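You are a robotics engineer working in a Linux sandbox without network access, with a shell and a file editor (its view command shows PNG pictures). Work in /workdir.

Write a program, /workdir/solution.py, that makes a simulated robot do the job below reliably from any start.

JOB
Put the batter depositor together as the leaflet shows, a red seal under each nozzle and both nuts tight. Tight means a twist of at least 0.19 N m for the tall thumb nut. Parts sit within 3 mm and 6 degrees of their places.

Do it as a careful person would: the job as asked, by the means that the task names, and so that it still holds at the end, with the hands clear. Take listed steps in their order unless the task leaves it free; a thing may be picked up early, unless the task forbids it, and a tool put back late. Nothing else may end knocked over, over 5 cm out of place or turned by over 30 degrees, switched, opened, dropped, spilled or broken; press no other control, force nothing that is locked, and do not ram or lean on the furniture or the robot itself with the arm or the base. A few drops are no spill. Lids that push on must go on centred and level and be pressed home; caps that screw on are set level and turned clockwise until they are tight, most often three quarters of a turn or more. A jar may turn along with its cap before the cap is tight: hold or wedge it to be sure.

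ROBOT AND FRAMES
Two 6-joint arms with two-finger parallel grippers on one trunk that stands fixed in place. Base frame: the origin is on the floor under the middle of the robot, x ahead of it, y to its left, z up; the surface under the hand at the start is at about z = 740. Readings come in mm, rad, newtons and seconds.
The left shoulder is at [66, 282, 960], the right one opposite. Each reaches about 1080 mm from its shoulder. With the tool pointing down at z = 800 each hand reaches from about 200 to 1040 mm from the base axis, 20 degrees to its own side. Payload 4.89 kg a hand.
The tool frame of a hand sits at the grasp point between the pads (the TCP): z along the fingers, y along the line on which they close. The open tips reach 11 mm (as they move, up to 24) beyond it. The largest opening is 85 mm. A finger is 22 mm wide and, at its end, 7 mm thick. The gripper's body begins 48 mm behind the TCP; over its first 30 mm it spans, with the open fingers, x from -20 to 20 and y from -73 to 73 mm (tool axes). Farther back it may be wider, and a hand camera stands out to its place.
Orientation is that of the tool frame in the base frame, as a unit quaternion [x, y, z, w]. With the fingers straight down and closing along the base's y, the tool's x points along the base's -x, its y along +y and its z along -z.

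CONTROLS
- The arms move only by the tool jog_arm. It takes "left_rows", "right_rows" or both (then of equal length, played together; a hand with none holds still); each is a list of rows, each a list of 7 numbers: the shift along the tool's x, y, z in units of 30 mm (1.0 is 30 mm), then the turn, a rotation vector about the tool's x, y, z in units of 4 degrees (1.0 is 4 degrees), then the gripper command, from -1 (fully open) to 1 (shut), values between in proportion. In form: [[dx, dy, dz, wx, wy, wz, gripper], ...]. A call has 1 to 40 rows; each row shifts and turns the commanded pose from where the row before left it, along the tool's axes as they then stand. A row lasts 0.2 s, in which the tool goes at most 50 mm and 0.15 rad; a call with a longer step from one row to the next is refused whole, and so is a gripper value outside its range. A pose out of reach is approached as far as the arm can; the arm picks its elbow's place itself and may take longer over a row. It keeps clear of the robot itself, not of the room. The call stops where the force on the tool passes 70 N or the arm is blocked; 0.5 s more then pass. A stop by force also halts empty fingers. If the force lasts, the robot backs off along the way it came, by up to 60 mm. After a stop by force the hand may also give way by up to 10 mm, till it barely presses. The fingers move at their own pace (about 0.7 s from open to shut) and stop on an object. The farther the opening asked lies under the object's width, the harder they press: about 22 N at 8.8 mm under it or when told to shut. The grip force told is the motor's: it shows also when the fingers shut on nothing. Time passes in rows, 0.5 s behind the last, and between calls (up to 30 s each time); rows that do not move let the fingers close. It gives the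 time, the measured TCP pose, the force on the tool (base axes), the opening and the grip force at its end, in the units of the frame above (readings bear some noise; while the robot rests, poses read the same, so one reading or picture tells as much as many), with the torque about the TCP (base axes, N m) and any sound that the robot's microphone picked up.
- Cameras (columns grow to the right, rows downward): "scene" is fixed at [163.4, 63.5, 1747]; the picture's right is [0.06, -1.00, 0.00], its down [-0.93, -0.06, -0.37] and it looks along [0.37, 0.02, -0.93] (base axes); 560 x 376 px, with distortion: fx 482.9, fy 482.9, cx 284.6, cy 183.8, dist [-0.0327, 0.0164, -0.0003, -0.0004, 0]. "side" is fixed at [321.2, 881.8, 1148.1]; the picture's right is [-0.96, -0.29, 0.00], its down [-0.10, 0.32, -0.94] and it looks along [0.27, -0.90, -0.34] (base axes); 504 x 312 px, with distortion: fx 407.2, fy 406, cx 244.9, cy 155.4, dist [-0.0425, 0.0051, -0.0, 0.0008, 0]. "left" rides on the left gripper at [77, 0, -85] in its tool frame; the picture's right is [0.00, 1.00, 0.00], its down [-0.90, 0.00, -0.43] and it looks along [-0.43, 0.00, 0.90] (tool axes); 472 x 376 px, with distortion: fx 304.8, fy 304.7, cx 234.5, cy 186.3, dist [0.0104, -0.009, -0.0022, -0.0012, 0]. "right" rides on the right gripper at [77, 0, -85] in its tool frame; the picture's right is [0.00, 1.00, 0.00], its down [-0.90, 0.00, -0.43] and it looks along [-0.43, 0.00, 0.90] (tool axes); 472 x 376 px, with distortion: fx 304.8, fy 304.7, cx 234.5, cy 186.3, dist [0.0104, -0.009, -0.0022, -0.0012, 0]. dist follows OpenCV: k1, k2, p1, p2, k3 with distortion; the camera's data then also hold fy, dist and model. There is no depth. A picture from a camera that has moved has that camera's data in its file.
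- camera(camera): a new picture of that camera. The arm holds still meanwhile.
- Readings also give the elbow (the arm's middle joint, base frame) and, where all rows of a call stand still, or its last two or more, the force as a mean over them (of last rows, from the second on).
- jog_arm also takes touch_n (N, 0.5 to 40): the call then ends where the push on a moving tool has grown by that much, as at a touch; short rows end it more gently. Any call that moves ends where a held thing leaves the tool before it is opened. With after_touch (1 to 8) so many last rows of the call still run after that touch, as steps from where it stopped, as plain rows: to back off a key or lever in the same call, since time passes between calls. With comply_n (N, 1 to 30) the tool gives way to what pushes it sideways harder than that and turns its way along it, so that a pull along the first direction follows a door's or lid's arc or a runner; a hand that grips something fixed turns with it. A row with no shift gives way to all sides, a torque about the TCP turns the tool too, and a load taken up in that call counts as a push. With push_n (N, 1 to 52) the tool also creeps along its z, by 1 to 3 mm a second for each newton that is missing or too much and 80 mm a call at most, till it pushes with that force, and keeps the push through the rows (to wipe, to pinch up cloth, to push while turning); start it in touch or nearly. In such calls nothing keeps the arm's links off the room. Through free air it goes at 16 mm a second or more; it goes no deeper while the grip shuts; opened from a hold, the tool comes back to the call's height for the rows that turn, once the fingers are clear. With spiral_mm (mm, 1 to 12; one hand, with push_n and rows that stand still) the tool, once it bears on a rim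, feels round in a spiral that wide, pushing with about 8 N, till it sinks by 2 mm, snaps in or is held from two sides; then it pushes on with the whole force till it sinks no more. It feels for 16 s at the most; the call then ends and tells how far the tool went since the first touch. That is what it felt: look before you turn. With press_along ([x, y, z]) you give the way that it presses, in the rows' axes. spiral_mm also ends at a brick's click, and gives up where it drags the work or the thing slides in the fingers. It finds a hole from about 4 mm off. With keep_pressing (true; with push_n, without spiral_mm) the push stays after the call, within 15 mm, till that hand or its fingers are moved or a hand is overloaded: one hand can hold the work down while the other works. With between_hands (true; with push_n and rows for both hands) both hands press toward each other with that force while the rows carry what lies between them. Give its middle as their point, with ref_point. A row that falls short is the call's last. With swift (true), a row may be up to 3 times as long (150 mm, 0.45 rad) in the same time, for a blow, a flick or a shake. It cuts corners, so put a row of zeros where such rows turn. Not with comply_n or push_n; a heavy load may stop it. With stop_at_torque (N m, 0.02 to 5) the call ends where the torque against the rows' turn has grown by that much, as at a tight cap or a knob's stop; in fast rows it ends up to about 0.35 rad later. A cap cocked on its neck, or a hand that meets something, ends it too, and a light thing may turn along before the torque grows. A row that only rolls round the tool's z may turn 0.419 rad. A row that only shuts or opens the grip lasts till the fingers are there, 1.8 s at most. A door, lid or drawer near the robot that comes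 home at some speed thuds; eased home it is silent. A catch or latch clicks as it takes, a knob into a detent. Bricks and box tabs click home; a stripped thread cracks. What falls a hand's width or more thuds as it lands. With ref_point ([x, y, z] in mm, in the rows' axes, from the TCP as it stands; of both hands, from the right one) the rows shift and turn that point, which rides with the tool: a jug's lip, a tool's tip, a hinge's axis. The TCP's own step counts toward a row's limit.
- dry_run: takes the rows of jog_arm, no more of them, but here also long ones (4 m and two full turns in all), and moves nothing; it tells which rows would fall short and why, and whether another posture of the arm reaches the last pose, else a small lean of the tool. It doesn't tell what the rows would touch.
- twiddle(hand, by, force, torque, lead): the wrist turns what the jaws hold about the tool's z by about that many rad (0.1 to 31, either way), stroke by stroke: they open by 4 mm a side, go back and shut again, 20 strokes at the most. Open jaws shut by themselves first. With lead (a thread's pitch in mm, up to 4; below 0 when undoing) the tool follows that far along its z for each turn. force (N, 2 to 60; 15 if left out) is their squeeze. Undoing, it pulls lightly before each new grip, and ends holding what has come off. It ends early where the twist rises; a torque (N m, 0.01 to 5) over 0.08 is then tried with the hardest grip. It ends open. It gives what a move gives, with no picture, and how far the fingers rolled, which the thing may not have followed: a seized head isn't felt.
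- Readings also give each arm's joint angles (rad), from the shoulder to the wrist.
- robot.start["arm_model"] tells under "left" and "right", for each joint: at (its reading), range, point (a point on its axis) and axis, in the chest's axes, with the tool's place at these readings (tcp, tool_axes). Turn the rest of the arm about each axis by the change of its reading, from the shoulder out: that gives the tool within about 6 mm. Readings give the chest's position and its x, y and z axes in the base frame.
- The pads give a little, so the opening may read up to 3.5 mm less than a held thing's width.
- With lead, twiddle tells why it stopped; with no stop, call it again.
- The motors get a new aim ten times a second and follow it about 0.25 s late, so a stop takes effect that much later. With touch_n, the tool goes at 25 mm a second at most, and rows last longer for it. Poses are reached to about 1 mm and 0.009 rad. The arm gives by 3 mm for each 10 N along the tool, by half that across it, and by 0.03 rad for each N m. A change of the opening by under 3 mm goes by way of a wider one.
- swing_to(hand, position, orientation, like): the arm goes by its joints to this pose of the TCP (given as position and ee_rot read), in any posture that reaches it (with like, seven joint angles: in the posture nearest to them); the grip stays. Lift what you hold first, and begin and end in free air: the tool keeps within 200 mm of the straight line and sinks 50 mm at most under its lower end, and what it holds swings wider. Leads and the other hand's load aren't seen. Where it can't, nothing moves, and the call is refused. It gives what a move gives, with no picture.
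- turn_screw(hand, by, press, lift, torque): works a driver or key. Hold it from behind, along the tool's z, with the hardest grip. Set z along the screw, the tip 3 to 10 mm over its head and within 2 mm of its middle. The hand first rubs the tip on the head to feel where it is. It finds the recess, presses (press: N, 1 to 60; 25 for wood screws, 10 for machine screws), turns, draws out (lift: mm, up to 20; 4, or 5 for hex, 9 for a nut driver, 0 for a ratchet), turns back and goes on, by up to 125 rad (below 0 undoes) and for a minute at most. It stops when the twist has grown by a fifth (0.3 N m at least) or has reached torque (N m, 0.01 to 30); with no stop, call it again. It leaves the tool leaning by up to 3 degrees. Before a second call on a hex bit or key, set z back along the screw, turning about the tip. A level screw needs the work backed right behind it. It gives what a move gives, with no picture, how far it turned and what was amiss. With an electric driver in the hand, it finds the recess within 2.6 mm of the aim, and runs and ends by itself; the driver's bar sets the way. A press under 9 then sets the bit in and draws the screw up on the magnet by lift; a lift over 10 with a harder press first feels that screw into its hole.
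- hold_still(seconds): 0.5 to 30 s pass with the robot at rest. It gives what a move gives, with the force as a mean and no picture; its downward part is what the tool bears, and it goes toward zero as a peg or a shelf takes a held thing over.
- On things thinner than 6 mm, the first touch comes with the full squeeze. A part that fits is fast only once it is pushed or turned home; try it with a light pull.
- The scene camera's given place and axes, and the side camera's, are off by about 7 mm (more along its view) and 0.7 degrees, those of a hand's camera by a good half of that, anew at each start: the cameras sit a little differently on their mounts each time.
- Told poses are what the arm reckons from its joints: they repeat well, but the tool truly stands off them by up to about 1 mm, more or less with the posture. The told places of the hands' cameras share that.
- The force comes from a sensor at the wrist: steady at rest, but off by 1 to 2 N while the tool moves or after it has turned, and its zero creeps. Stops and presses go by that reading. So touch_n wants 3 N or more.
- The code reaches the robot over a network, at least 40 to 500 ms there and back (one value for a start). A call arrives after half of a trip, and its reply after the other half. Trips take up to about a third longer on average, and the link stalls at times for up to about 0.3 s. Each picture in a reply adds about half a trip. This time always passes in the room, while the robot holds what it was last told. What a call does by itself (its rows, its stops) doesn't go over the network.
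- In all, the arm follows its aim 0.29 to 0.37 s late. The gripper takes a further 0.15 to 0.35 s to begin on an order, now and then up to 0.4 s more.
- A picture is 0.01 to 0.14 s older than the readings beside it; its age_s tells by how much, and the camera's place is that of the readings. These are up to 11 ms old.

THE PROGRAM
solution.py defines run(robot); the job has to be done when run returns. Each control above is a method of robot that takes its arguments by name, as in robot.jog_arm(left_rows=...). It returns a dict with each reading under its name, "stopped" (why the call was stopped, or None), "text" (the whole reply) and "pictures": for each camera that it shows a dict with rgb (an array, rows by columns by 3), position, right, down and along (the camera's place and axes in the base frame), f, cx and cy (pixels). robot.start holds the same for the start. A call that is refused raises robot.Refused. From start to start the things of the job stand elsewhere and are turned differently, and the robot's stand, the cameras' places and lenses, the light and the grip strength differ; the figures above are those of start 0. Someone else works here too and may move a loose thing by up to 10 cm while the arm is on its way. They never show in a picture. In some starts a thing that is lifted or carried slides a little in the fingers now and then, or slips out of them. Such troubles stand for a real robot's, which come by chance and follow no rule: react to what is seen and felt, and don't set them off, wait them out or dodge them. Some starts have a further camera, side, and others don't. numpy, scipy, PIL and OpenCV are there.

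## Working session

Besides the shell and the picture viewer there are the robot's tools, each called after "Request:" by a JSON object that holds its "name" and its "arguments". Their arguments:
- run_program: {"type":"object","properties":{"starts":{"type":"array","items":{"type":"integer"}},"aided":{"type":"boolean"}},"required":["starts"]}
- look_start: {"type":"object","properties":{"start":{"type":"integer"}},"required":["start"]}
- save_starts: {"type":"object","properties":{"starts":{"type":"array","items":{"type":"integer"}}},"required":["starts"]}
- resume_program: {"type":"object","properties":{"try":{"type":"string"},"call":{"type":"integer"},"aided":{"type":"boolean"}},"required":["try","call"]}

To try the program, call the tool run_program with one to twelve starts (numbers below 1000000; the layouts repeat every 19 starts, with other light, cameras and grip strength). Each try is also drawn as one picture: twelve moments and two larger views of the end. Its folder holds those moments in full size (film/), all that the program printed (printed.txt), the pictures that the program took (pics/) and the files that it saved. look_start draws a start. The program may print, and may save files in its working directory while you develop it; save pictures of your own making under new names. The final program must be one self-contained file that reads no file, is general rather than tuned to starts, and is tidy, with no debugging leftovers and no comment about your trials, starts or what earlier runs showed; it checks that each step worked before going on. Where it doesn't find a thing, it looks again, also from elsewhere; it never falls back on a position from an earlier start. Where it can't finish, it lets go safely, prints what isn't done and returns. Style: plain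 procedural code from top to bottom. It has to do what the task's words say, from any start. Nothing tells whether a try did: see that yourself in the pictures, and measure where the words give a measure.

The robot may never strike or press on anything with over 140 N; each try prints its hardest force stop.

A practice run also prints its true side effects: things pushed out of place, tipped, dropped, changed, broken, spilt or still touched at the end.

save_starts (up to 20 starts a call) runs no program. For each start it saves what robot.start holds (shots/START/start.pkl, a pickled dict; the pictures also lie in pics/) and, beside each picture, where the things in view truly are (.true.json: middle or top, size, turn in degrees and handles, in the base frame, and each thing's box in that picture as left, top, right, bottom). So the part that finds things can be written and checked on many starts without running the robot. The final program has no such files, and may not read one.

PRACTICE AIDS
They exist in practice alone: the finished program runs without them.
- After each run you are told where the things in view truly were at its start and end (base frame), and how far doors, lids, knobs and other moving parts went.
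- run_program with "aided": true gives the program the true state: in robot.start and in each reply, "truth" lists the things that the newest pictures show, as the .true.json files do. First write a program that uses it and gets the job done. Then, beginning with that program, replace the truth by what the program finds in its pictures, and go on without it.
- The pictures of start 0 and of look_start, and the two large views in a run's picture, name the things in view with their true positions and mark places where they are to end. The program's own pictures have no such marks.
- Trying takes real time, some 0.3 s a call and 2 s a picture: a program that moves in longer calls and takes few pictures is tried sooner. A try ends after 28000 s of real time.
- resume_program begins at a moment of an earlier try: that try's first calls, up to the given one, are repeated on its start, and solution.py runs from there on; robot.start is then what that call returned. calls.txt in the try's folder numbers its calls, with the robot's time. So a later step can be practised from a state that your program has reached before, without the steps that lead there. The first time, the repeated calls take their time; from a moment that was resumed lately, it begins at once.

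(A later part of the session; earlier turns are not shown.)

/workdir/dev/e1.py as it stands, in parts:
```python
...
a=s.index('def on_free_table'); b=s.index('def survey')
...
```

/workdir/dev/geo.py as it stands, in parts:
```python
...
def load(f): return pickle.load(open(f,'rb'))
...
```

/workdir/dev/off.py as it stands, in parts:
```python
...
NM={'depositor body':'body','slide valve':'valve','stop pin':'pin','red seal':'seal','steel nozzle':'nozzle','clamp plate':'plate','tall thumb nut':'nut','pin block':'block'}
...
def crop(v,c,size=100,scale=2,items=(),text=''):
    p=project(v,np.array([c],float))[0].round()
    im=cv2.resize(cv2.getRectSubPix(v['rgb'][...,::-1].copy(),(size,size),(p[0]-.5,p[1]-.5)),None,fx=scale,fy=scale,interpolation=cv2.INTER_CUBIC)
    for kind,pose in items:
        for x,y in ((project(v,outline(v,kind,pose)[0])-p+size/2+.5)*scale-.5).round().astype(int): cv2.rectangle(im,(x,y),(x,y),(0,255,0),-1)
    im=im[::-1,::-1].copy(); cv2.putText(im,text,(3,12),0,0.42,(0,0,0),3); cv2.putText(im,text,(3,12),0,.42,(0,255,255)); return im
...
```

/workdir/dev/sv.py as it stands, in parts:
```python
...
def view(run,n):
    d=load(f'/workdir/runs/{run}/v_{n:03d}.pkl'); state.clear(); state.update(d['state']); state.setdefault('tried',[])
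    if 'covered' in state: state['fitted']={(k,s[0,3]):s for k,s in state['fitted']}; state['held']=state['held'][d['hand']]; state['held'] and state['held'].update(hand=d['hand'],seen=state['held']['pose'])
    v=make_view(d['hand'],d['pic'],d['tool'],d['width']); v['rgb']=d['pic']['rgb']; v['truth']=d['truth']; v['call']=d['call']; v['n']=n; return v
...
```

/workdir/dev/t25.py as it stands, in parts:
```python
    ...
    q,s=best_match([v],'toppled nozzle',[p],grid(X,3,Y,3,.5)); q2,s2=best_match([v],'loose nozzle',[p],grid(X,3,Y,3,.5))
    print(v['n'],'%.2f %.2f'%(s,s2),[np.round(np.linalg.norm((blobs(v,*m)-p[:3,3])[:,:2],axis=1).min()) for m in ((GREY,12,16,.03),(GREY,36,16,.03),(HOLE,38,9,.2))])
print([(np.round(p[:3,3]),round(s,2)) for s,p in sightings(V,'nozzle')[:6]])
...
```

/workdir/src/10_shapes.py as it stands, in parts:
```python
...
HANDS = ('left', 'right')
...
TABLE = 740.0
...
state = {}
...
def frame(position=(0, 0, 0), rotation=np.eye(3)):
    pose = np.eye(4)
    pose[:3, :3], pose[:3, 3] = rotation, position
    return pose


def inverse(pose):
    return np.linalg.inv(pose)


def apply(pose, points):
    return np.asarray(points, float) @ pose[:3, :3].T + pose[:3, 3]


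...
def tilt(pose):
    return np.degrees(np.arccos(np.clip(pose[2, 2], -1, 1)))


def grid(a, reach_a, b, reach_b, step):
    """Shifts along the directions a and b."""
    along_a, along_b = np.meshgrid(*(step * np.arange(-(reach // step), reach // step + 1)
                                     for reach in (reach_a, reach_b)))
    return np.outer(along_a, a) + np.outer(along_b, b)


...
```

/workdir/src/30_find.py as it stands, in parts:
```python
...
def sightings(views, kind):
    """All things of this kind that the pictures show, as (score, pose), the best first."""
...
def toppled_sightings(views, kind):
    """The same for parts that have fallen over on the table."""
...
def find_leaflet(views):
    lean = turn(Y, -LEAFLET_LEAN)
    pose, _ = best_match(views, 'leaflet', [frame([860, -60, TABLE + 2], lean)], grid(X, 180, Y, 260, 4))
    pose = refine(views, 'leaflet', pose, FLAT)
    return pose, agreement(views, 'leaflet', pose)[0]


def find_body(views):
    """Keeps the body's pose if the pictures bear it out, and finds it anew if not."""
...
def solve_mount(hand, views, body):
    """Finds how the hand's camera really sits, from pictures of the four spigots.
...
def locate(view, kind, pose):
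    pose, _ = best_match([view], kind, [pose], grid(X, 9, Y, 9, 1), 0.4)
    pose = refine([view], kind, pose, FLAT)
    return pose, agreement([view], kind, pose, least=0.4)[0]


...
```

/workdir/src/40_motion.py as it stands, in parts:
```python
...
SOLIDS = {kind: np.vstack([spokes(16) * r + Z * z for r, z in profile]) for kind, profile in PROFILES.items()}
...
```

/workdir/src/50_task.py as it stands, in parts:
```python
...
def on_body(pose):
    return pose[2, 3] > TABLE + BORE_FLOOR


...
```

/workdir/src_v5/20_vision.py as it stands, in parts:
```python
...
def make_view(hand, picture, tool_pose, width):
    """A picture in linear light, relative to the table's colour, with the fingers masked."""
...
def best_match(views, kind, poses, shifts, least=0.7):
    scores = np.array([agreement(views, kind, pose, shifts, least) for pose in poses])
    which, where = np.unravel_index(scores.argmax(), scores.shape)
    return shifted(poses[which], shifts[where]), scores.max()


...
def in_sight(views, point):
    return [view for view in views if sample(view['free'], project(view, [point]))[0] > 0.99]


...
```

```bash
cd /workdir && cat src/20_vision.py; cat dev/sv.py
```

```text
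# ---------------------------------------------------------------- pictures

def tip_reach(width):
    """How far the finger tips reach beyond the grasp point at this opening."""
    return np.sqrt(57.15 ** 2 - (width / 2 - 5.9) ** 2) - 33.0


def camera_pose(view):
    return view['told'] @ state['mount'][view['hand']]


def project(view, points):
    local = apply(inverse(camera_pose(view)), points)
    depth = np.maximum(local[..., 2], 1.0)
    x, y = np.clip(local[..., 0] / depth, -1.6, 1.6), np.clip(local[..., 1] / depth, -1.6, 1.6)
    k1, k2, p1, p2, k3 = view['dist']
    r2 = x * x + y * y
    radial = 1 + r2 * (k1 + r2 * (k2 + r2 * k3))
    bent = np.stack([x * radial + 2 * p1 * x * y + p2 * (r2 + 2 * x * x),
                     y * radial + p1 * (r2 + 2 * y * y) + 2 * p2 * x * y], axis=-1)
    return bent * view['focal'] + view['centre']


def sample(image, pixels):
    spots = pixels.reshape(-1, pixels.shape[-2], 2).astype(np.float32)
    return cv2.remap(image, spots, None, cv2.INTER_LINEAR).reshape(pixels.shape[:-1] + image.shape[2:])


def mask_out(view, points):
    """The view without what lies behind the hull of these points."""
    hull = cv2.convexHull(np.round(project(view, points)).astype(np.int32))
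    return {**view, 'free': cv2.fillConvexPoly(view['free'].copy(), hull, 0)}


def make_view(hand, picture, tool_pose, width):
    """A picture in linear light, relative to the table's colour, with the fingers masked."""
    axes = Rotation.from_matrix(np.array([picture[k] for k in ('right', 'down', 'along')]).T)
    view = {'hand': hand, 'tool': tool_pose, 'told': frame(picture['position'], axes.as_matrix()),
            'focal': np.array([picture['f'], picture.get('fy', picture['f'])]),
            'centre': np.array([picture['cx'], picture['cy']]), 'dist': picture.get('dist', np.zeros(5))}
    light = cv2.GaussianBlur((picture['rgb'].astype(np.float32) / 255) ** 2.2, (0, 0), 0.7)
    view['free'] = np.pad(np.ones_like(light[3:-3, 3:-3, 0]), 3)
    tip, margin = tip_reach(width), 0.7 if hand in state['calibrated'] else 5.0
    for side, (half, inner, outer, back, front) in itertools.product((1, -1), FINGER):
        box = itertools.product((-half - margin, half + margin),
                                (side * (width / 2 + inner - margin), side * (width / 2 + outer + margin)),
                                (tip - back, tip - front + margin))
        view = mask_out(view, apply(tool_pose, list(box)))
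    free, (red, green, blue) = view['free'] > 0, np.moveaxis(light, 2, 0)
    wood = free & (red > 1.05 * green) & (red < 2.2 * green) & (green > 1.1 * blue) & (red > 1.45 * blue)
    if wood.mean() > 0.3 or not state['wood'][hand]:
        state['wood'][hand].append(np.median(light[wood if wood.mean() > 0.1 else free], axis=0))
    light /= np.median(state['wood'][hand], axis=0)
    view.update(light=light, log=np.log(light + 0.03), hue=np.log(light + 0.008),
                level=cv2.GaussianBlur(light.mean(axis=2), (0, 0), 1.5) + 0.1,
                slope_x=cv2.Sobel(light, -1, 1, 0, scale=1 / 8), slope_y=cv2.Sobel(light, -1, 0, 1, scale=1 / 8))
    return view


# ---------------------------------------------------------------- matching models to pictures

def outline(view, kind, pose):
    """The edge points of a part that show from this camera: places, outward normals, tones."""
    model, profile = model_of(kind), PROFILES.get(kind.split()[-1])
    eye = apply(inverse(pose), camera_pose(view)[:3, 3])
    sight = unit(eye - model[:, :3])
    faces = np.array([model[:, 6:9], model[:, 9:12]])
    facing = np.sum(sight * faces, axis=2)
    mirrored_rise = (2 * facing[..., None] * faces - sight) @ pose[2, :3]
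    first, second = np.where(model[:, 13] == SHEEN, np.minimum(facing, mirrored_rise), facing)
    shown = np.where(model[:, 13] == BORDER, first > 0.2, first * second < 0)
    model, sight = model[shown], sight[shown]
    normals = unit(np.cross(model[:, 3:6], sight))
    normals *= np.sign(np.sum(normals * (model[:, 9:12] + model[:, 6:9] * (model[:, 13:] != BORDER)), axis=1))[:, None]
    if profile:
        radii, heights = np.array(profile, float).T
        steps, outermost = np.arange(-30.5, 31), model[:, 13:] == SILHOUETTE
        rays = (model[:, :3] + 0.5 * normals * outermost)[:, None] + sight[:, None] * steps[:, None]
        inside = np.hypot(rays[..., 0], rays[..., 1]) < np.interp(rays[..., 2], heights, radii, 0, 0) - 0.1
        clear = ~np.any(inside & ((steps > 0) | outermost), axis=1)
        model, normals = model[clear], normals[clear]
    return apply(pose, model[:, :3]), normals @ pose[:3, :3].T, model[:, 12].astype(int)


def agreement(views, kind, pose, shifts=np.zeros((1, 3)), least=0.7):
    """How well the pictures show the part at each shift from this pose, from 0 to 1.

    Where less than the share `least` of its edges is in sight, the rest counts against it.
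    """
    total, seen, full = np.zeros(len(shifts)), np.zeros(len(shifts)), 1
    for view in views:
        points, normals, tones = outline(view, kind, pose)
        if not len(points):
            continue
        weights = TONE_WEIGHTS[tones]
        across = unit((normals @ camera_pose(view)[:3, :3])[:, :2])
        pixels = project(view, points + shifts[:, None])
        dx, dy = (np.sum(sample(view[k], pixels) * weights, axis=-1) for k in ('slope_x', 'slope_y'))
        floor = 0.03 * sample(view['level'], pixels) + 1e-6
        fall, power = -(dx * across[:, 0] + dy * across[:, 1]), dx * dx + dy * dy
        edge = np.where(tones == ANY, 2 * fall * fall - power, fall * np.abs(fall)) / (power + floor * floor)
        inner = np.sum(sample(view['hue'], pixels - 1.5 * across) * weights, axis=-1)
        free = sample(view['free'], pixels) > 0.99
        total += np.sum(free * edge * np.clip(0.5 + 3 * (inner - TONE_LEVELS[tones]), 0, 1), axis=1)
        seen += free.sum(axis=1)
        full = max(full, len(points))
    return total / np.maximum(seen, least * full)


def best_match(views, kind, poses, shifts, least=0.7):
    scores = np.array([agreement(views, kind, pose, shifts, least) for pose in poses])
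    which, where = np.unravel_index(scores.argmax(), scores.shape)
    return shifted(poses[which], shifts[where]), scores.max()


def best_matches(views, kind, poses, shifts):
    """Each of the poses at its best shift, the best first."""
    matches = [best_match(views, kind, [pose], shifts) for pose in poses]
    return [pose for pose, _ in sorted(matches, key=lambda match: -match[1])]


def edge_offsets(view, points, across, tones, reach):
    """For each edge point, how many pixels outward the edge is seen, and how distinctly."""
    steps = np.arange(-reach - 0.75, reach + 1, 0.5)
    pixels = project(view, points)[:, None] + across[:, None] * steps[:, None]
    slope = (sample(view['slope_x'], pixels) * across[:, :1, None]
             + sample(view['slope_y'], pixels) * across[:, 1:, None])
    fall = -np.sum(slope * TONE_WEIGHTS[tones][:, None], axis=-1)
    fall[tones == ANY] = np.abs(fall[tones == ANY])
    rows = np.arange(len(points))
    peak = 2 + np.argmax((fall * np.exp(-0.5 * (steps / reach) ** 2))[:, 2:-2], axis=1)
    before, top, after = (fall[rows, peak + k] for k in (-2, 0, 2))
    offsets = steps[peak] + np.clip(0.5 * (after - before) / np.maximum(2 * top - before - after, 1e-6), -1, 1)
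    strength = np.clip(top / (0.06 * sample(view['level'], pixels)[rows, peak] + 1e-6), 0, 1)
    return offsets, strength * (top >= np.maximum(before, after)) * (sample(view['free'], pixels).min(axis=1) > 0.99)


def refine(views, kind, pose, freedom, axes=np.eye(3), pivot=None, reaches=(4, 3, 2, 2, 2)):
    """Draws the model onto the edges seen.

    `freedom` tells how far the part may have moved along, and turned about, the given axes.
    """
    pivot = pose[:3, 3] if pivot is None else pivot
    spread = np.concatenate([freedom[:3], np.radians(freedom[3:]), np.full(len(TONE_LEVELS), 0.3)])
    change, moved = np.zeros(len(spread)), pose
    for reach in reaches:
        rows, offsets, strengths = [], [], []
        for view in views:
            points, normals, tones = outline(view, kind, moved)
            if not len(points):
                continue
            camera = camera_pose(view)
            across = (normals @ camera[:3, :3])[:, :2]
            depth = np.maximum(apply(inverse(camera), points)[:, 2], 1.0)
            gain = normals * (view['focal'][0] / depth / np.linalg.norm(across, axis=1))[:, None]
            rows.append(np.hstack([gain @ axes, np.cross(points - pivot, gain) @ axes,
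                                   np.eye(len(TONE_LEVELS))[tones]]) * spread)
            offset, strength = edge_offsets(view, points, unit(across), tones, reach)
            offsets.append(offset)
            strengths.append(strength)
        if not rows:
            break
        rows, strengths = np.vstack(rows), np.concatenate(strengths)
        wanted = np.concatenate(offsets) + rows[:, :6] @ change[:6]
        for scale in (reach, reach / 2, reach / 4):
            weighted = rows.T * strengths / (1 + ((wanted - rows @ change) / scale) ** 2)
            change = np.linalg.solve(weighted @ rows + np.eye(len(spread)), weighted @ wanted)
        shift, spin = (change * spread)[:6].reshape(2, 3) @ axes.T
        moved = shifted(turned(pose, pivot, Rotation.from_rotvec(spin).as_matrix()), shift)
    return moved


def in_sight(views, point):
    return [view for view in views if sample(view['free'], project(view, [point]))[0] > 0.99]


def nearest_views(views, point):
    """The pictures of this point, the nearest first, and those in which the body is in the way last."""
    def rank(view):
        ray = apply(inverse(state['body']), np.linspace(point, view['told'][:3, 3], 80))
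        return np.all(np.abs(ray) < (BODY_END, 40, STUD_TOP), axis=1).any(), np.linalg.norm(ray[-1] - ray[0])

    return sorted(in_sight(views, point), key=rank)


def blobs(view, tone, height, radius, threshold):
    """Places at this height above the table where a patch of the tone stands out, the clearest first."""
    step, half = 2.0, 200
    eye = camera_pose(view)
    middle = eye[:3, 3] + eye[:3, 2] * (TABLE + height - eye[2, 3]) / min(eye[2, 2], -0.5)
    middle[2] = TABLE + height
    places = (middle + grid(X, half * step, Y, half * step, step)).reshape(2 * half + 1, -1, 3)
    pixels = project(view, places)
    shade = sample(view['log'] @ TONE_WEIGHTS[tone], pixels)
    inner, outer = (cv2.GaussianBlur(shade, (0, 0), k * radius / step) for k in (0.55, 1.2))
    contrast = (inner - outer) * (sample(view['free'], pixels) > 0.99) * (inner > TONE_LEVELS[tone] - 0.3)
    peaks = (contrast > threshold) & (contrast == cv2.dilate(contrast, np.ones((11, 11))))
    return places[peaks][np.argsort(-contrast[peaks])][:40]
from off import *
def view(run,n):
    d=load(f'/workdir/runs/{run}/v_{n:03d}.pkl'); state.clear(); state.update(d['state']); state.setdefault('tried',[])
    if 'covered' in state: state['fitted']={(k,s[0,3]):s for k,s in state['fitted']}; state['held']=state['held'][d['hand']]; state['held'] and state['held'].update(hand=d['hand'],seen=state['held']['pose'])
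    v=make_view(d['hand'],d['pic'],d['tool'],d['width']); v['rgb']=d['pic']['rgb']; v['truth']=d['truth']; v['call']=d['call']; v['n']=n; return v
if __name__=='__main__':
    run=sys.argv[1]; cols=int(sys.argv[2]); sc=float(sys.argv[3]); I=[]
    for n in map(int,sys.argv[4:]):
        v=view(run,n); h=state['held']
        I.append(draw(v,[(h['kind'],v['tool']@h['pose'])] if h else [],sc,text='v%d #%d'%(n,v['call'])))
    cv2.imwrite('/workdir/dev/a.png',cat(I,cols))
```

```bash
cd /workdir && cat src/10_shapes.py; nproc
```

```text
"""Puts the batter depositor together: valve, stop pin, seals, nozzles, clamp plate, nuts.

Lengths are in mm and angles in degrees. A pose is a 4 x 4 matrix in the base frame. A part's
own frame lies in the middle of its underside, with z up and x along its length.
"""
import functools
import itertools

import cv2
import numpy as np
from scipy.optimize import least_squares
from scipy.spatial.transform import Rotation

X, Y, Z = np.eye(3)
HANDS = ('left', 'right')
SIDE = {'left': 1, 'right': -1}
TABLE = 740.0
SHOULDER = np.array([60.0, 420.0, 960.0])
TRUNK = 220.0
LENS = np.array([77.0, 0.0, -85.0])
GAZE = np.array([-0.431, 0.0, 0.902])
# A finger as boxes: half width, inner and outer face from the pad, back and front end from the tip.
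FINGER = ((11, 0, 7.5, 38, 0), (8, 1, 14, 38, 13), (14, 4, 32, 56, 36))

PORTS = (-63.0, -21.0, 21.0, 63.0)
STUDS = (-110.0, 110.0)
BODY_END, BORE_FLOOR, DECK, SPIGOT_TOP, STUD_TOP = 124.0, 50.0, 72.0, 88.0, 106.0
NOZZLE_SEAT, PLATE_SEAT, NUT_SEAT, THREAD_START = 80.0, 84.0, 92.0, 98.0
PIN_HOLE, VALVE_TIP, PIN_SEAT = 137.0, 152.0, 44.0
LEAFLET_LEAN = 55.0
# How far this job's part of the table reaches to each side of the leaflet's middle.
AREA = 540.0

# Outer profiles of the round parts, as (radius, height) from the foot upward.
PROFILES = {
    'seal': [(15, 0), (15, 8)],
    'pin': [(3, 0), (3, 18), (8, 18), (8, 33), (6, 35)],
    'nozzle': [(16, 0), (16, 3.5), (11.8, 3.5), (11.8, 16), (5, 38)],
    'nut': [(7.6, 0), (7.6, 18), (12.9, 18), (12.9, 27), (12, 28)],
}

# A tone is a weighting of red, green and blue (the table's colour being 1, 1, 1) that rises
# toward the inside of an edge, and the level that its logarithm must pass there. An edge of the
# tone ANY may rise or fall.
HOLE, DARK, BLACK, RED, YELLOW, BLUE, GREY, ON_BLUE, ANY = range(9)
TONE_WEIGHTS = np.array([[-.4, -.35, -.25], [-.7, -.3, 0], [0, -.4, -.6], [1, -1, 0], [0, 1, -1],
                         [-1, 0, 1], [-1, 0, 1], [1, 0, -.5], [.3, .35, .35]], np.float32)
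TONE_LEVELS = np.array([-9, 0.7, 0.2, 0.5, 0.7, 1.8, 0.2, -9, -9], np.float32)

# What is known during a run: readings, camera corrections, the parts' poses, the progress.
state = {}


# ---------------------------------------------------------------- geometry

def turn(axis, angle):
    return Rotation.from_rotvec(np.radians(angle) * np.asarray(axis, float)).as_matrix()


def frame(position=(0, 0, 0), rotation=np.eye(3)):
    pose = np.eye(4)
    pose[:3, :3], pose[:3, 3] = rotation, position
    return pose


def inverse(pose):
    return np.linalg.inv(pose)


def apply(pose, points):
    return np.asarray(points, float) @ pose[:3, :3].T + pose[:3, 3]


def shifted(pose, shift):
    return frame(pose[:3, 3] + shift, pose[:3, :3])


def turned(pose, pivot, rotation):
    return frame(pivot, rotation) @ frame(-pivot) @ pose


def unit(vectors):
    return vectors / np.maximum(np.linalg.norm(vectors, axis=-1, keepdims=True), 1e-9)


def heading(vector):
    return np.degrees(np.arctan2(vector[1], vector[0]))


def wrapped(angle):
    return (angle + 180) % 360 - 180


def distance(a, b):
    return np.linalg.norm(a[:3, 3] - b[:3, 3])


def angle_between(a, b):
    return np.degrees(Rotation.from_matrix(a[:3, :3].T @ b[:3, :3]).magnitude())


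def tilt(pose):
    return np.degrees(np.arccos(np.clip(pose[2, 2], -1, 1)))


def grid(a, reach_a, b, reach_b, step):
    """Shifts along the directions a and b."""
    along_a, along_b = np.meshgrid(*(step * np.arange(-(reach // step), reach // step + 1)
                                     for reach in (reach_a, reach_b)))
    return np.outer(along_a, a) + np.outer(along_b, b)


# ---------------------------------------------------------------- edge models of the parts
# A model has a row for each edge point: place, direction, two normals, tone, and sort of edge.
# A BORDER shows with its face (normals: the face's, and the way out of it). The others lie between
# two faces and show where the SILHOUETTE is, or where the SHEEN of the ceiling on bright steel ends.
BORDER, SILHOUETTE, SHEEN = range(3)


def edge_rows(points, along, first, second, tone, sort):
    columns = np.broadcast_arrays(np.asarray(points, float), along, first, second)
    return np.hstack([*columns, np.tile([tone, sort], (len(points), 1))])


def spokes(count, phase=0.0):
    angles = (np.arange(count) + phase) * 2 * np.pi / count
    return np.outer(np.cos(angles), X) + np.outer(np.sin(angles), Y)


def circle(x, z, radius, tone, outward=1, facing=1, count=24):
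    out = spokes(count)
    return edge_rows(out * radius + [x, 0, z], np.cross(Z, out), Z * facing, out * outward, tone, BORDER)


def rims(corners, tone):
    return np.vstack([circle(0, z, radius, tone, facing=facing) for radius, z in corners for facing in (1, -1)])


def line(start, end, first, second, tone, count, sort=BORDER):
    start, end = np.array(start, float), np.array(end, float)
    points = start + np.outer((np.arange(count) + 0.5) / count, end - start)
    return edge_rows(points, unit(end - start), first, second, tone, sort)


def rectangle(x0, x1, half_width, z, tone, count, end_count):
    return np.vstack(
        [line((x0, s * half_width, z), (x1, s * half_width, z), Z, s * Y, tone, count) for s in (1, -1)]
        + [line((x, -half_width, z), (x, half_width, z), Z, s * X, tone, end_count)
           for x, s in ((x0, -1), (x1, 1))])


def cuboid(centre, half, tone):
    rows = []
    for k, s, t in itertools.product(range(3), (1, -1), (1, -1)):
        along, first, second = np.roll(np.eye(3), k, axis=0) * [[1], [s], [t]]
        middle, count = centre + (first + second) * half, max(int(along @ half / 5), 5)
        rows.append(line(middle - along * half, middle + along * half, first, second, tone, count, SILHOUETTE))
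    return np.vstack(rows)


def lathe(profile, tone, count=36, sort=SILHOUETTE):
    corners = np.array([(0, profile[0][1]), *profile, (0, profile[-1][1])], float)
    steps = np.diff(corners, axis=0)
    out = spokes(count)

    def normals(k, phase=0.0):
        return unit(spokes(count, phase) * steps[k, 1] - Z * steps[k, 0])

    rows = []
    for k in range(1, len(steps)):
        ring = out * corners[k, 0] + Z * corners[k, 1]
        if steps[k - 1, 0] * steps[k, 1] > steps[k - 1, 1] * steps[k, 0]:
            rows.append(edge_rows(ring, np.cross(Z, out), normals(k - 1), normals(k), tone, sort))
        side = out * steps[k, 0] + Z * steps[k, 1]
        for height in np.arange(1, steps[k, 1], 2.0):
            rows.append(edge_rows(ring + side * height / steps[k, 1], unit(side),
                                  normals(k, -0.5), normals(k, 0.5), tone, sort))
    return np.vstack(rows)


HANDLE = cuboid(np.array([-139, 0, 14]), np.array([15, 13, 14]), DARK)
MODELS = {
    'seal': np.vstack([circle(0, z, radius, RED, outward, facing, 36)
                       for z, facing in ((8, 1), (0, -1)) for radius, outward in ((15, 1), (9.3, -1))]),
    'pin': lathe(PROFILES['pin'][2:], YELLOW),
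    'nozzle': np.vstack([circle(0, 3, 16, GREY, count=40), circle(0, 3, 11.8, GREY, -1),
                         circle(0, 38, 4.3, HOLE)]),
    'nut': np.vstack([lathe(PROFILES['nut'], DARK), rims([(3, 0), (3, 28)], HOLE)]),
    'valve': np.vstack([circle(x, 12, 4.2, HOLE, count=16) for x in PORTS]
                       + [circle(PIN_HOLE, 12, 3.3, HOLE, count=16)]
                       + [rectangle(-110, 146, 7.1, 12, GREY, 32, 0), HANDLE]),
    'plate': np.vstack([circle(x, 8, 12.5, BLUE, -1) for x in PORTS]
                       + [circle(x, 8, 4, BLUE, -1, count=12) for x in STUDS]
                       + [rectangle(-124, 124, 19, 8, BLUE, 40, 6)]),
    'casting': np.vstack([rectangle(-BODY_END, BODY_END, 21.5, DECK, GREY, 8, 8),
                          rectangle(-132, 132, 58, 3, GREY, 8, 16)]),
    'handle': HANDLE,
    'block': np.vstack([circle(0, 22, 3.5, HOLE, count=16),
                        cuboid(np.array([0, 0, 11]), np.array([25, 25, 11]), GREY)]),
    'leaflet': np.vstack([line((0, -210, 0), (0, 210, 0), Z, -X, GREY, 40)]
                         + [line((0, s * 210, 0), (150, s * 210, 0), Z, s * Y, GREY, 20) for s in (1, -1)]),
    'spigot': circle(0, 0, 6, HOLE, count=32),
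    'nozzle tip': circle(0, 38, 4.3, HOLE),
    'pin hole': np.vstack([circle(0, 0, 3.3, HOLE), rectangle(-8, 11, 7.1, 0, GREY, 6, 0)]),
}

# Models for a part that is in the hand or toppled: they hold from any side and in any light.
MODELS.update({
    'loose seal': np.vstack([lathe(PROFILES['seal'], RED), rims([(15, 8), (9.3, 8), (15, 0), (9.3, 0)], ANY)]),
    'loose pin': np.vstack([MODELS['pin'], lathe([(3, 0), (3, 15)], ANY, 12), rims(PROFILES['pin'][2:], ANY)]),
    'loose nozzle': np.vstack([lathe(PROFILES['nozzle'], ANY), rims([(16, 0), (10.5, 0), (5.2, 38)], ANY),
                               rims([(4.2, 38)], HOLE)]),
    'loose nut': np.vstack([lathe(PROFILES['nut'], BLACK), rims([(3, 0), (3, 28)], HOLE), rims([(12, 28)], ANY)]),
    'loose valve': MODELS['valve'],
    'loose plate': np.where(np.arange(14) == 12, ANY, MODELS['plate']),
})
FLANKS = np.array([row for row in lathe(PROFILES['nozzle'], GREY, 72, SHEEN) if abs(row[5]) > 0.5])
MODELS.update({'toppled ' + kind: MODELS['loose ' + kind] for kind in ('seal', 'pin', 'nut')})
MODELS.update({
    'toppled nozzle': np.vstack([FLANKS, FLANKS, lathe(PROFILES['nozzle'], ANY), rims([(9.6, 0), (4.2, 38)], HOLE)]),
    'toppled plate': np.vstack([circle(x, 8, 12.5, BLUE, -1) for x in PORTS]
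                               + [cuboid(np.array([0, 0, 4]), np.array([124, 19, 4]), BLUE)]),
    'toppled valve': np.vstack([HANDLE, HANDLE, HANDLE, cuboid(np.array([14, 0, 6]), np.array([138, 7, 6]), ANY)]),
})


def mouth(x):
    """Height and radius of the hole seen at a port: the spigot's, or that of the nozzle which covers it."""
    return (NOZZLE_SEAT + 38, 4.3) if ('nozzle', x) in state['fitted'] else (SPIGOT_TOP, 6)


def model_of(kind):
    if kind == 'mouths':
        return np.vstack([circle(x, *mouth(x), HOLE) for x in PORTS])
    if kind == 'body':
        return np.vstack([model_of('mouths'), MODELS['casting']])
    return MODELS[kind]
2
```

```bash
cd /workdir/dev && cat off.py && cat > png.py.tmp <<'E'
E
rm png.py.tmp; cat > rp.py <<'E'
from off import *
import json, glob, os
from PIL import Image
CAM = frame([77,0,-85], np.array([[0,1,0],[-0.902,0,-0.431],[-0.431,0,0.902]]).T)
def pview(f, width=85):
    p = json.load(open(f[:-4]+'.json')); p['rgb'] = np.array(Image.open(f).convert('RGB'))
    hand = f[:-4].split('_')[-1]
    told = frame(p['position'], Rotation.from_matrix(np.array([p[k] for k in ('right','down','along')]).T).as_matrix())
    v = make_view(hand, p, told @ inverse(CAM), width); v['rgb'] = p['rgb']; v['name'] = os.path.basename(f); return v
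def replay(run):
    fs = sorted(f for f in glob.glob(f'/workdir/runs/{run}/pics/*.png') if not os.path.basename(f).startswith('000'))
    state.clear()
    state.update(mount={h: np.eye(4) for h in HANDS}, calibrated={}, wood={h: [] for h in HANDS}, held=None, body=None, leaflet=None, things=[], missed=[], tried=[], fitted={})
    V = [pview(f) for f in fs[:12]]
    find_body(V)
    for k, h in enumerate(HANDS):
        C = [pview(f) for f in fs[12+8*k:20+8*k]]
        e, b = solve_mount(h, C, state['body']); state['calibrated'][h] = b[2,3]; state['body'] = b
    state['leaflet'] = find_leaflet([v for v in V if v['told'][0,3] > 680])[0]
    return V, fs
if __name__ == '__main__':
    V, fs = replay(sys.argv[1])
    for s,p in sightings(V,'nut')[:5]: print('up', round(s,3), p[:3,3].round(), [round(best_match([v],'nut',[p],grid(X,3,Y,3,1))[1],2) for v in in_sight(V,p[:3,3])])
    for s,p in sorted(toppled_sightings(V,'nut'),key=lambda a:-a[0])[:6]: print('top', round(s,3), p[:3,3].round(), round(tilt(p)))
    v = pview([f for f in fs if '269_' in f][0], 40)
    for s,p in sorted(toppled_sightings(V,'nut'),key=lambda a:-a[0])[:2]: print('close top', locate(v,'toppled nut',p)[1])
    for s,p in sightings(V,'nut')[:2]: print('close up', locate(v,'nut',p)[1], locate(v,'toppled nut',p)[1])
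E
time python rp.py 030_start129
```

```text
import glob, json, pickle, sys, time
src=''.join(open(f).read() for f in sorted(glob.glob('/workdir/src/[0-9]*.py')))
exec(compile(src,'sol','exec'))
np.set_printoptions(suppress=True, precision=2, linewidth=200)
from geo import load, cat
NM={'depositor body':'body','slide valve':'valve','stop pin':'pin','red seal':'seal','steel nozzle':'nozzle','clamp plate':'plate','tall thumb nut':'nut','pin block':'block'}
def truth(s):
    T={}
    for f in glob.glob(f'/workdir/shots/{s}/pics/*.true.json'):
        for t in json.load(open(f))['things']: T[(NM.get(t['name'],t['name']),tuple(t['centre']))]=t
    return [(n,np.array(c),t['yaw']) for (n,c),t in T.items()]
def reset():
    state.clear(); state.update(mount={h:np.eye(4) for h in HANDS},calibrated={},wood={h:[] for h in HANDS},fitted={})
def oldview(f,h):
    d=load(f);S=d['S']
    v=make_view(h,d['pic'],frame(S[h+'_position'],Rotation.from_quat(S[h+'_ee_rot']).as_matrix()),S[h+'_width']); v['rgb']=d['pic']['rgb']; return v
def draw(view,items,scale=2,crop=None,text=''):
    im=cv2.resize(view['rgb'][...,::-1],None,fx=scale,fy=scale,interpolation=cv2.INTER_CUBIC)
    for c in cv2.findContours((view['free']<.5).astype(np.uint8),cv2.RETR_LIST,cv2.CHAIN_APPROX_SIMPLE)[0]: cv2.polylines(im,[((c+.5)*scale).astype(np.int32)],True,(120,60,0))
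    Q=[]
    for kind,pose in items:
        q=(project(view,outline(view,kind,pose)[0])+.5)*scale-.5;Q+=list(q)
        for x,y in q.round().astype(int): cv2.rectangle(im,(x,y),(x+(scale>2),y+(scale>2)),(0,255,0),-1)
    if crop:
        c=np.mean(Q,0) if Q else (0,0); im=cv2.getRectSubPix(im,(crop,crop),(round(c[0])-.5,round(c[1])-.5))
    im=im[::-1,::-1].copy()
    cv2.putText(im,text,(3,12),0,0.42,(0,0,0),3);cv2.putText(im,text,(3,12),0,0.42,(0,255,255))
    return im
def runtruth(V):
    T={}
    for v in V:
        for t in v['truth']: T[(NM.get(t['name'],t['name']),tuple(np.round(np.array(t['centre'])/6)))]=t
    out=[]
    for (n,_),t in T.items():
        if not any(n==m and np.linalg.norm(c-t['centre'])<4 for m,c,_ in out): out.append((n,np.array(t['centre']),t))
    return out
def crop(v,c,size=100,scale=2,items=(),text=''):
    p=project(v,np.array([c],float))[0].round()
    im=cv2.resize(cv2.getRectSubPix(v['rgb'][...,::-1].copy(),(size,size),(p[0]-.5,p[1]-.5)),None,fx=scale,fy=scale,interpolation=cv2.INTER_CUBIC)
    for kind,pose in items:
        for x,y in ((project(v,outline(v,kind,pose)[0])-p+size/2+.5)*scale-.5).round().astype(int): cv2.rectangle(im,(x,y),(x,y),(0,255,0),-1)
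    im=im[::-1,::-1].copy(); cv2.putText(im,text,(3,12),0,0.42,(0,0,0),3); cv2.putText(im,text,(3,12),0,.42,(0,255,255)); return im
def nviews(run): return len(glob.glob(f'/workdir/runs/{run}/v_*.pkl'))
up 0.97 [ 705. -462.  740.] [np.float64(0.96), np.float64(0.96), np.float64(0.96), np.float64(0.98), np.float64(0.97)]
up 0.812 [ 477. -253.  740.] [np.float64(0.98), np.float64(0.53), np.float64(0.49), np.float64(0.91)]
up 0.491 [ 697. -685.  740.] [np.float64(0.0), np.float64(0.49)]
up 0.446 [683. 160. 740.] [np.float64(0.45), np.float64(0.39), np.float64(0.31), np.float64(0.27), np.float64(0.35), np.float64(0.5)]
up 0.43 [ 526. -702.  740.] [np.float64(0.43)]
top 0.67 [ 477. -253.  768.] 180
top 0.548 [ 463. -244.  753.] 90
top 0.536 [872.  72. 768.] 180
top 0.532 [424. 164. 768.] 180
top 0.525 [689. 160. 768.] 180
top 0.521 [ 692. -455.  753.] 90
close top 0.5732468967511127
close top 0.4220908148660098
close up 0.0 0.0
close up 0.8539102040962384 0.8367108154273847
real	1m45.887s
user	1m44.895s
sys	0m1.432s
```

```bash
cd /workdir/dev && cat > t30.py <<'E'
from rp import *
V, fs = replay('030_start129')
pickle.dump((V,dict(state),fs),open('/tmp/v129.pkl','wb'))
p = sightings(V,'nut')[1][1]
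I=[]
for v in in_sight(V,p[:3,3]):
    q,s=best_match([v],'nut',[p],grid(X,3,Y,3,1)); q2,s2=best_match([v],'loose nut',[p],grid(X,3,Y,3,1))
    I+=[crop(v,p[:3,3]+14*Z,70,4,[],v['name']),crop(v,p[:3,3]+14*Z,70,4,[('nut',q)],'%.2f %.2f'%(s,s2))]
cv2.imwrite('a.png',cat(I,4))
E
python t30.py
```

```text
(no output)
```

View /workdir/dev/a.png

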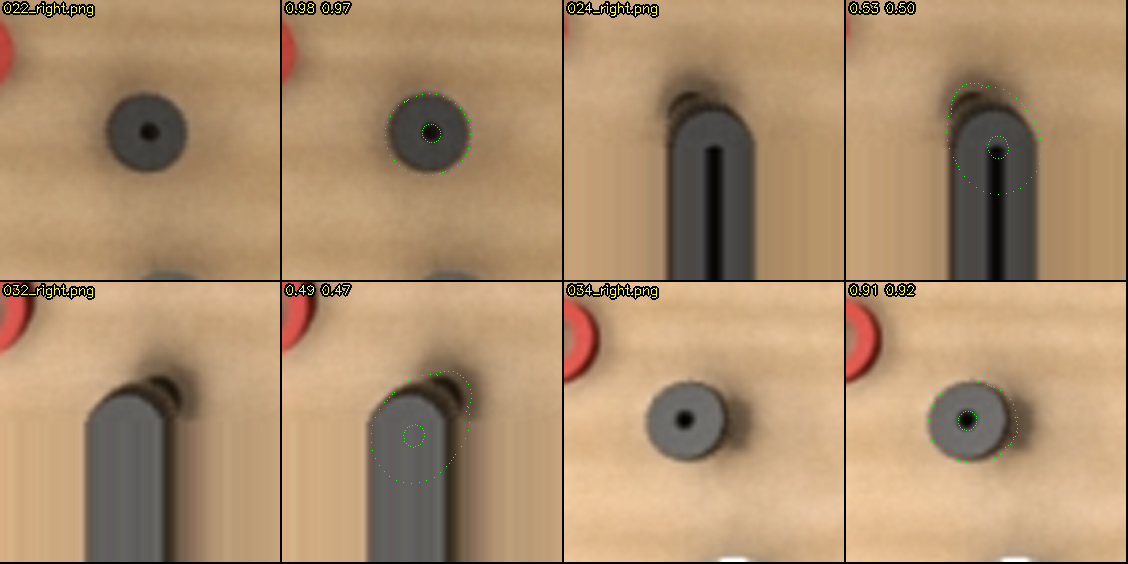

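```bash
cd /workdir && rm -rf src_v6 && cp -r src src_v6 && cp solution.py dev/solution_v6.py && cat dev/ed.py && grep -c "locate.*toppled" runs/*/log.txt | grep -v ":0" | tr '\n' ' '; grep -h "locate.*toppled" runs/02[5-9]*/log.txt | head -5; ls -d runs/*/ | sed 's/runs\///; s/_start.*//' | uniq -c | tr '\n' ' '
```

```text
def sub(f,a,b):
    f='/workdir/src/'+f if '/' not in f else f
    s=open(f).read(); assert s.count(a)==1,(f,a,s.count(a)); open(f,'w').write(s.replace(a,b))
def block(f,a,b,new):
    f='/workdir/src/'+f; s=open(f).read(); i=s.index(a); j=s.index(b,i) if b else len(s); open(f,'w').write(s[:i]+new+s[j:])
runs/019_start57/log.txt:2 runs/019_start61/log.txt:2 runs/019_start63/log.txt:2 runs/019_start64/log.txt:3 runs/020_start100/log.txt:1 runs/020_start103/log.txt:1 runs/021_start64/log.txt:1 runs/022_start57/log.txt:1 runs/022_start58/log.txt:6 runs/022_start61/log.txt:3 runs/022_start62/log.txt:1 runs/022_start65/log.txt:1 runs/022_start66/log.txt:2 runs/023_start68/log.txt:6 runs/023_start69/log.txt:4 runs/023_start70/log.txt:2 runs/023_start71/log.txt:8 runs/023_start72/log.txt:3 runs/023_start73/log.txt:8 runs/023_start74/log.txt:2 runs/024_start57/log.txt:1 runs/024_start75/log.txt:3 runs/024_start77/log.txt:1 runs/024_start78/log.txt:1 runs/024_start79/log.txt:1 runs/024_start80/log.txt:1 runs/024_start81/log.txt:1 runs/025_start57/log.txt:10 runs/025_start75/log.txt:1 runs/025_start76/log.txt:8 runs/025_start79/log.txt:1 runs/025_start81/log.txt:3 runs/025_start82/log.txt:4 runs/027_start81/log.txt:2 runs/028_start107/log.txt:3 runs/029_start83/log.txt:10 runs/029_start84/log.txt:6 runs/029_start85/log.txt:3 runs/029_start86/log.txt:1 runs/029_start87/log.txt:5 runs/029_start88/log.txt:4 runs/029_start89/log.txt:2 runs/029_start90/log.txt:2  #161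 locate v56 toppled seal <604.0 63.3 823.6 y-2.1 z(3.8 18.7)> -> [<603.5 62.8 823.6 y-2.7 z(3.9 18.6)> 0.87]
 #229 locate v80 toppled seal <601.8 104.7 815.2 y1.4 z(1.0 3.5)> -> [<602.3 105.1 815.2 y0.5 z(1.0 3.5)> 0.82]
 #348 locate v114 toppled plate <551.2 76.6 750.6 y-87.1 z(-38.1 -1.9)> -> [<551.0 76.9 750.6 y-87.5 z(-38.2 -1.7)> 0.93]
 #388 locate v130 toppled plate <551.2 76.6 750.5 y-87.2 z(-38.4 -1.7)> -> [<551.4 76.3 750.5 y-87.4 z(-38.4 -1.5)> 0.93]
 #428 locate v146 toppled plate <551.1 76.4 750.7 y-87.2 z(-38.2 -1.4)> -> [<550.8 77.8 750.7 y-87.8 z(-38.2 -1.1)> 0.90]
      1 002       1 003       1 004       1 005       1 006      12 007       1 008       1 009       1 010       1 011       1 012       1 013       1 014       4 015      12 016       8 017       6 018       8 019       6 020       1 021       6 022       8 023       8 024       6 025       1 026       1 027      12 028       8 029      12 030 
```

```bash
cd /workdir/dev && cat > t31.py <<'E'
from sv import *
import re
CZ={'seal':(0,0,4),'pin':(0,0,17.5),'nozzle':(0,0,19),'nut':(0,0,14)}
rows=[]
for f in sorted(glob.glob('/workdir/runs/*/log.txt')):
    run=f.split('/')[-2]
    for l in open(f):
        m=re.search(r'locate v(\d+) toppled (seal|pin|nozzle|nut) <(\S+) (\S+) (\S+)',l)
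        if not m: continue
        try: v=view(run,int(m[1]))
        except Exception as e: continue
        kind=m[2]; p=np.array([float(m[k]) for k in (3,4,5)])
        th=[t for t in state['things'] if t['kind']==kind and np.linalg.norm(t['pose'][:3,3]-p)<1]
        if not th or on_body(th[0]['pose']): continue
        pose,s=locate(v,'toppled '+kind,th[0]['pose'])
        st=frame(apply(pose,SOLIDS[kind].mean(axis=0))*[1,1,0]+TABLE*Z)
        a=locate(v,kind,st)[1]; b=locate(v,'toppled '+kind,st)[1]
        c=apply(pose,CZ[kind])
        T=[(round(np.linalg.norm(np.array(t['centre'])-c)),NM.get(t['name'],t['name']),t['tilt']) for t in v['truth'] or []]
        rows.append((kind,round(a-s,2),run[:3]+run[9:],round(tilt(pose)),'%.2f up %.2f %.2f'%(s,a,b),min(T,default='')))
for r in sorted(rows): print(*r)
E
python t31.py
```

```text
nozzle -0.4 020103 109 0.62 up 0.22 0.34 
nozzle -0.39 02371 109 0.69 up 0.30 0.43 (1, 'nozzle', 109)
nozzle -0.39 02988 109 0.71 up 0.32 0.46 (1, 'nozzle', 109)
nozzle -0.36 02581 109 0.64 up 0.28 0.38 (1, 'nozzle', 109)
nozzle -0.35 02374 109 0.69 up 0.34 0.38 (2, 'nozzle', 109)
nozzle -0.31 028107 109 0.71 up 0.40 0.30 
nozzle -0.28 02371 109 0.63 up 0.35 0.34 (3, 'nozzle', 109)
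nozzle -0.24 028107 109 0.60 up 0.36 0.44 
nozzle -0.21 02576 109 0.66 up 0.44 0.41 (0, 'nozzle', 109)
nozzle -0.2 02576 109 0.52 up 0.32 0.46 (0, 'nozzle', 108)
nozzle -0.17 020100 109 0.44 up 0.27 0.34 
nozzle -0.15 02581 109 0.59 up 0.44 0.38 (4, 'nozzle', 109)
nozzle 0.2 028107 164 0.14 up 0.34 0.15 
nut -0.64 02372 180 0.95 up 0.31 0.56 (1, 'nut', 180)
nut -0.57 02989 74 0.93 up 0.36 0.50 (1, 'nut', 74)
nut -0.52 02370 90 0.89 up 0.37 0.30 (1, 'nut', 90)
nut -0.51 02261 74 0.94 up 0.43 0.48 (1, 'nut', 74)
nut -0.5 02983 90 0.94 up 0.44 0.41 (1, 'nut', 90)
nut -0.48 01963 180 0.97 up 0.49 0.53 (1, 'nut', 180)
nut -0.48 02983 90 0.93 up 0.45 0.44 (1, 'nut', 90)
nut -0.47 02983 90 0.93 up 0.46 0.45 (1, 'nut', 90)
nut -0.47 02983 90 0.94 up 0.47 0.42 (1, 'nut', 90)
nut -0.46 02369 180 0.93 up 0.46 0.50 (1, 'nut', 180)
nut -0.46 02989 180 0.92 up 0.45 0.50 (2, 'nut', 180)
nut -0.45 02369 90 0.94 up 0.50 0.47 (1, 'nut', 90)
nut -0.45 02983 90 0.92 up 0.47 0.45 (1, 'nut', 90)
nut -0.45 02988 90 0.93 up 0.48 0.48 (1, 'nut', 90)
nut -0.44 02985 146 0.94 up 0.49 0.53 (2, 'nut', 146)
nut -0.43 02373 74 0.89 up 0.46 0.45 (1, 'nut', 74)
nut -0.4 01963 90 0.93 up 0.53 0.46 (1, 'nut', 90)
nut -0.4 02990 180 0.95 up 0.55 0.56 (1, 'nut', 180)
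nut -0.39 02371 90 0.83 up 0.43 0.36 (2, 'nut', 90)
nut -0.39 02371 180 0.95 up 0.57 0.55 (1, 'nut', 180)
nut -0.38 02990 90 0.85 up 0.47 0.39 (1, 'nut', 90)
nut -0.37 02373 74 0.92 up 0.55 0.54 (1, 'nut', 74)
nut -0.36 02370 90 0.83 up 0.46 0.41 (1, 'nut', 90)
nut -0.34 02988 90 0.82 up 0.48 0.43 (0, 'nut', 90)
nut -0.33 02261 124 0.72 up 0.39 0.34 (1, 'nut', 121)
nut -0.31 02988 90 0.80 up 0.49 0.47 (0, 'nut', 90)
nut -0.3 02983 74 0.71 up 0.40 0.32 (7, 'nut', 74)
nut -0.23 02781 110 0.67 up 0.43 0.35 (2, 'nut', 111)
nut -0.16 02781 114 0.59 up 0.43 0.32 (3, 'nut', 111)
nut -0.15 02987 180 0.53 up 0.39 0.36 (7, 'grinding cone', 0)
nut -0.12 01957 180 0.52 up 0.40 0.32 (7, 'grinding cone', 0)
nut -0.12 02983 180 0.48 up 0.37 0.33 (7, 'grinding cone', 0)
nut -0.11 01957 180 0.52 up 0.41 0.38 (7, 'grinding cone', 0)
nut -0.1 02582 74 0.33 up 0.22 0.23 (411, 'grinding cone', 0)
nut -0.09 02987 180 0.52 up 0.44 0.36 (7, 'grinding cone', 0)
nut -0.06 02582 74 0.20 up 0.14 0.21 (453, 'grinding cone', 0)
nut -0.01 02985 180 0.49 up 0.49 0.55 (6, 'nut', 146)
nut 0.04 02582 74 0.17 up 0.21 0.21 (412, 'grinding cone', 0)
pin -0.52 02373 90 0.63 up 0.11 0.16 (1, 'pin', 90)
pin -0.46 02374 90 0.82 up 0.36 0.16 (1, 'pin', 90)
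pin -0.45 02368 90 0.70 up 0.25 0.18 (1, 'pin', 90)
pin -0.42 02368 90 0.77 up 0.34 0.15 (1, 'pin', 90)
pin -0.39 02983 90 0.75 up 0.35 0.17 (1, 'pin', 90)
pin -0.38 02372 90 0.73 up 0.35 0.22 (1, 'pin', 90)
pin -0.37 02369 90 0.79 up 0.42 0.34 (1, 'pin', 90)
pin -0.33 02368 180 0.76 up 0.42 0.43 (1, 'pin', 180)
pin -0.33 02371 180 0.73 up 0.40 0.30 (1, 'pin', 180)
pin -0.33 02987 90 0.76 up 0.43 0.31 (1, 'pin', 90)
pin -0.31 02368 90 0.72 up 0.41 0.27 (1, 'pin', 90)
pin -0.3 02987 90 0.73 up 0.43 0.55 (1, 'pin', 90)
pin -0.25 02986 90 0.76 up 0.51 0.50 (0, 'pin', 90)
pin -0.22 02371 90 0.74 up 0.52 0.47 (0, 'pin', 90)
pin -0.21 01961 90 0.68 up 0.47 0.24 (1, 'pin', 90)
pin -0.18 02373 90 0.62 up 0.44 0.25 (1, 'pin', 90)
pin -0.15 02983 90 0.58 up 0.42 0.37 (3, 'pin', 99)
pin -0.13 02373 90 0.57 up 0.44 0.26 (1, 'pin', 90)
pin -0.09 02984 180 0.40 up 0.31 0.18 (2, 'pin', 180)
pin -0.08 02369 90 0.79 up 0.71 0.55 (1, 'pin', 90)
pin -0.07 02373 172 0.07 up 0.00 0.04 (122, 'pin', 90)
pin -0.07 02984 180 0.39 up 0.32 0.15 (2, 'pin', 180)
pin -0.06 02373 90 0.52 up 0.46 0.26 (1, 'pin', 90)
pin -0.05 02984 180 0.36 up 0.32 0.20 (2, 'pin', 180)
pin -0.05 02984 180 0.37 up 0.32 0.18 (2, 'pin', 180)
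pin -0.05 02987 90 0.75 up 0.70 0.49 (2, 'pin', 90)
pin -0.04 02984 180 0.36 up 0.32 0.16 (2, 'pin', 180)
pin -0.03 02984 180 0.35 up 0.31 0.18 (2, 'pin', 180)
pin -0.01 02373 180 0.42 up 0.41 0.36 (13, 'pin', 90)
pin -0.0 01961 90 0.71 up 0.71 0.55 (3, 'pin', 90)
pin 0.02 02983 180 0.36 up 0.39 0.28 (16, 'pin', 90)
pin 0.08 02372 161 0.36 up 0.43 0.33 (9, 'pin', 90)
seal 0.26 02371 17 0.48 up 0.75 0.67 (5, 'seal', 0)
```

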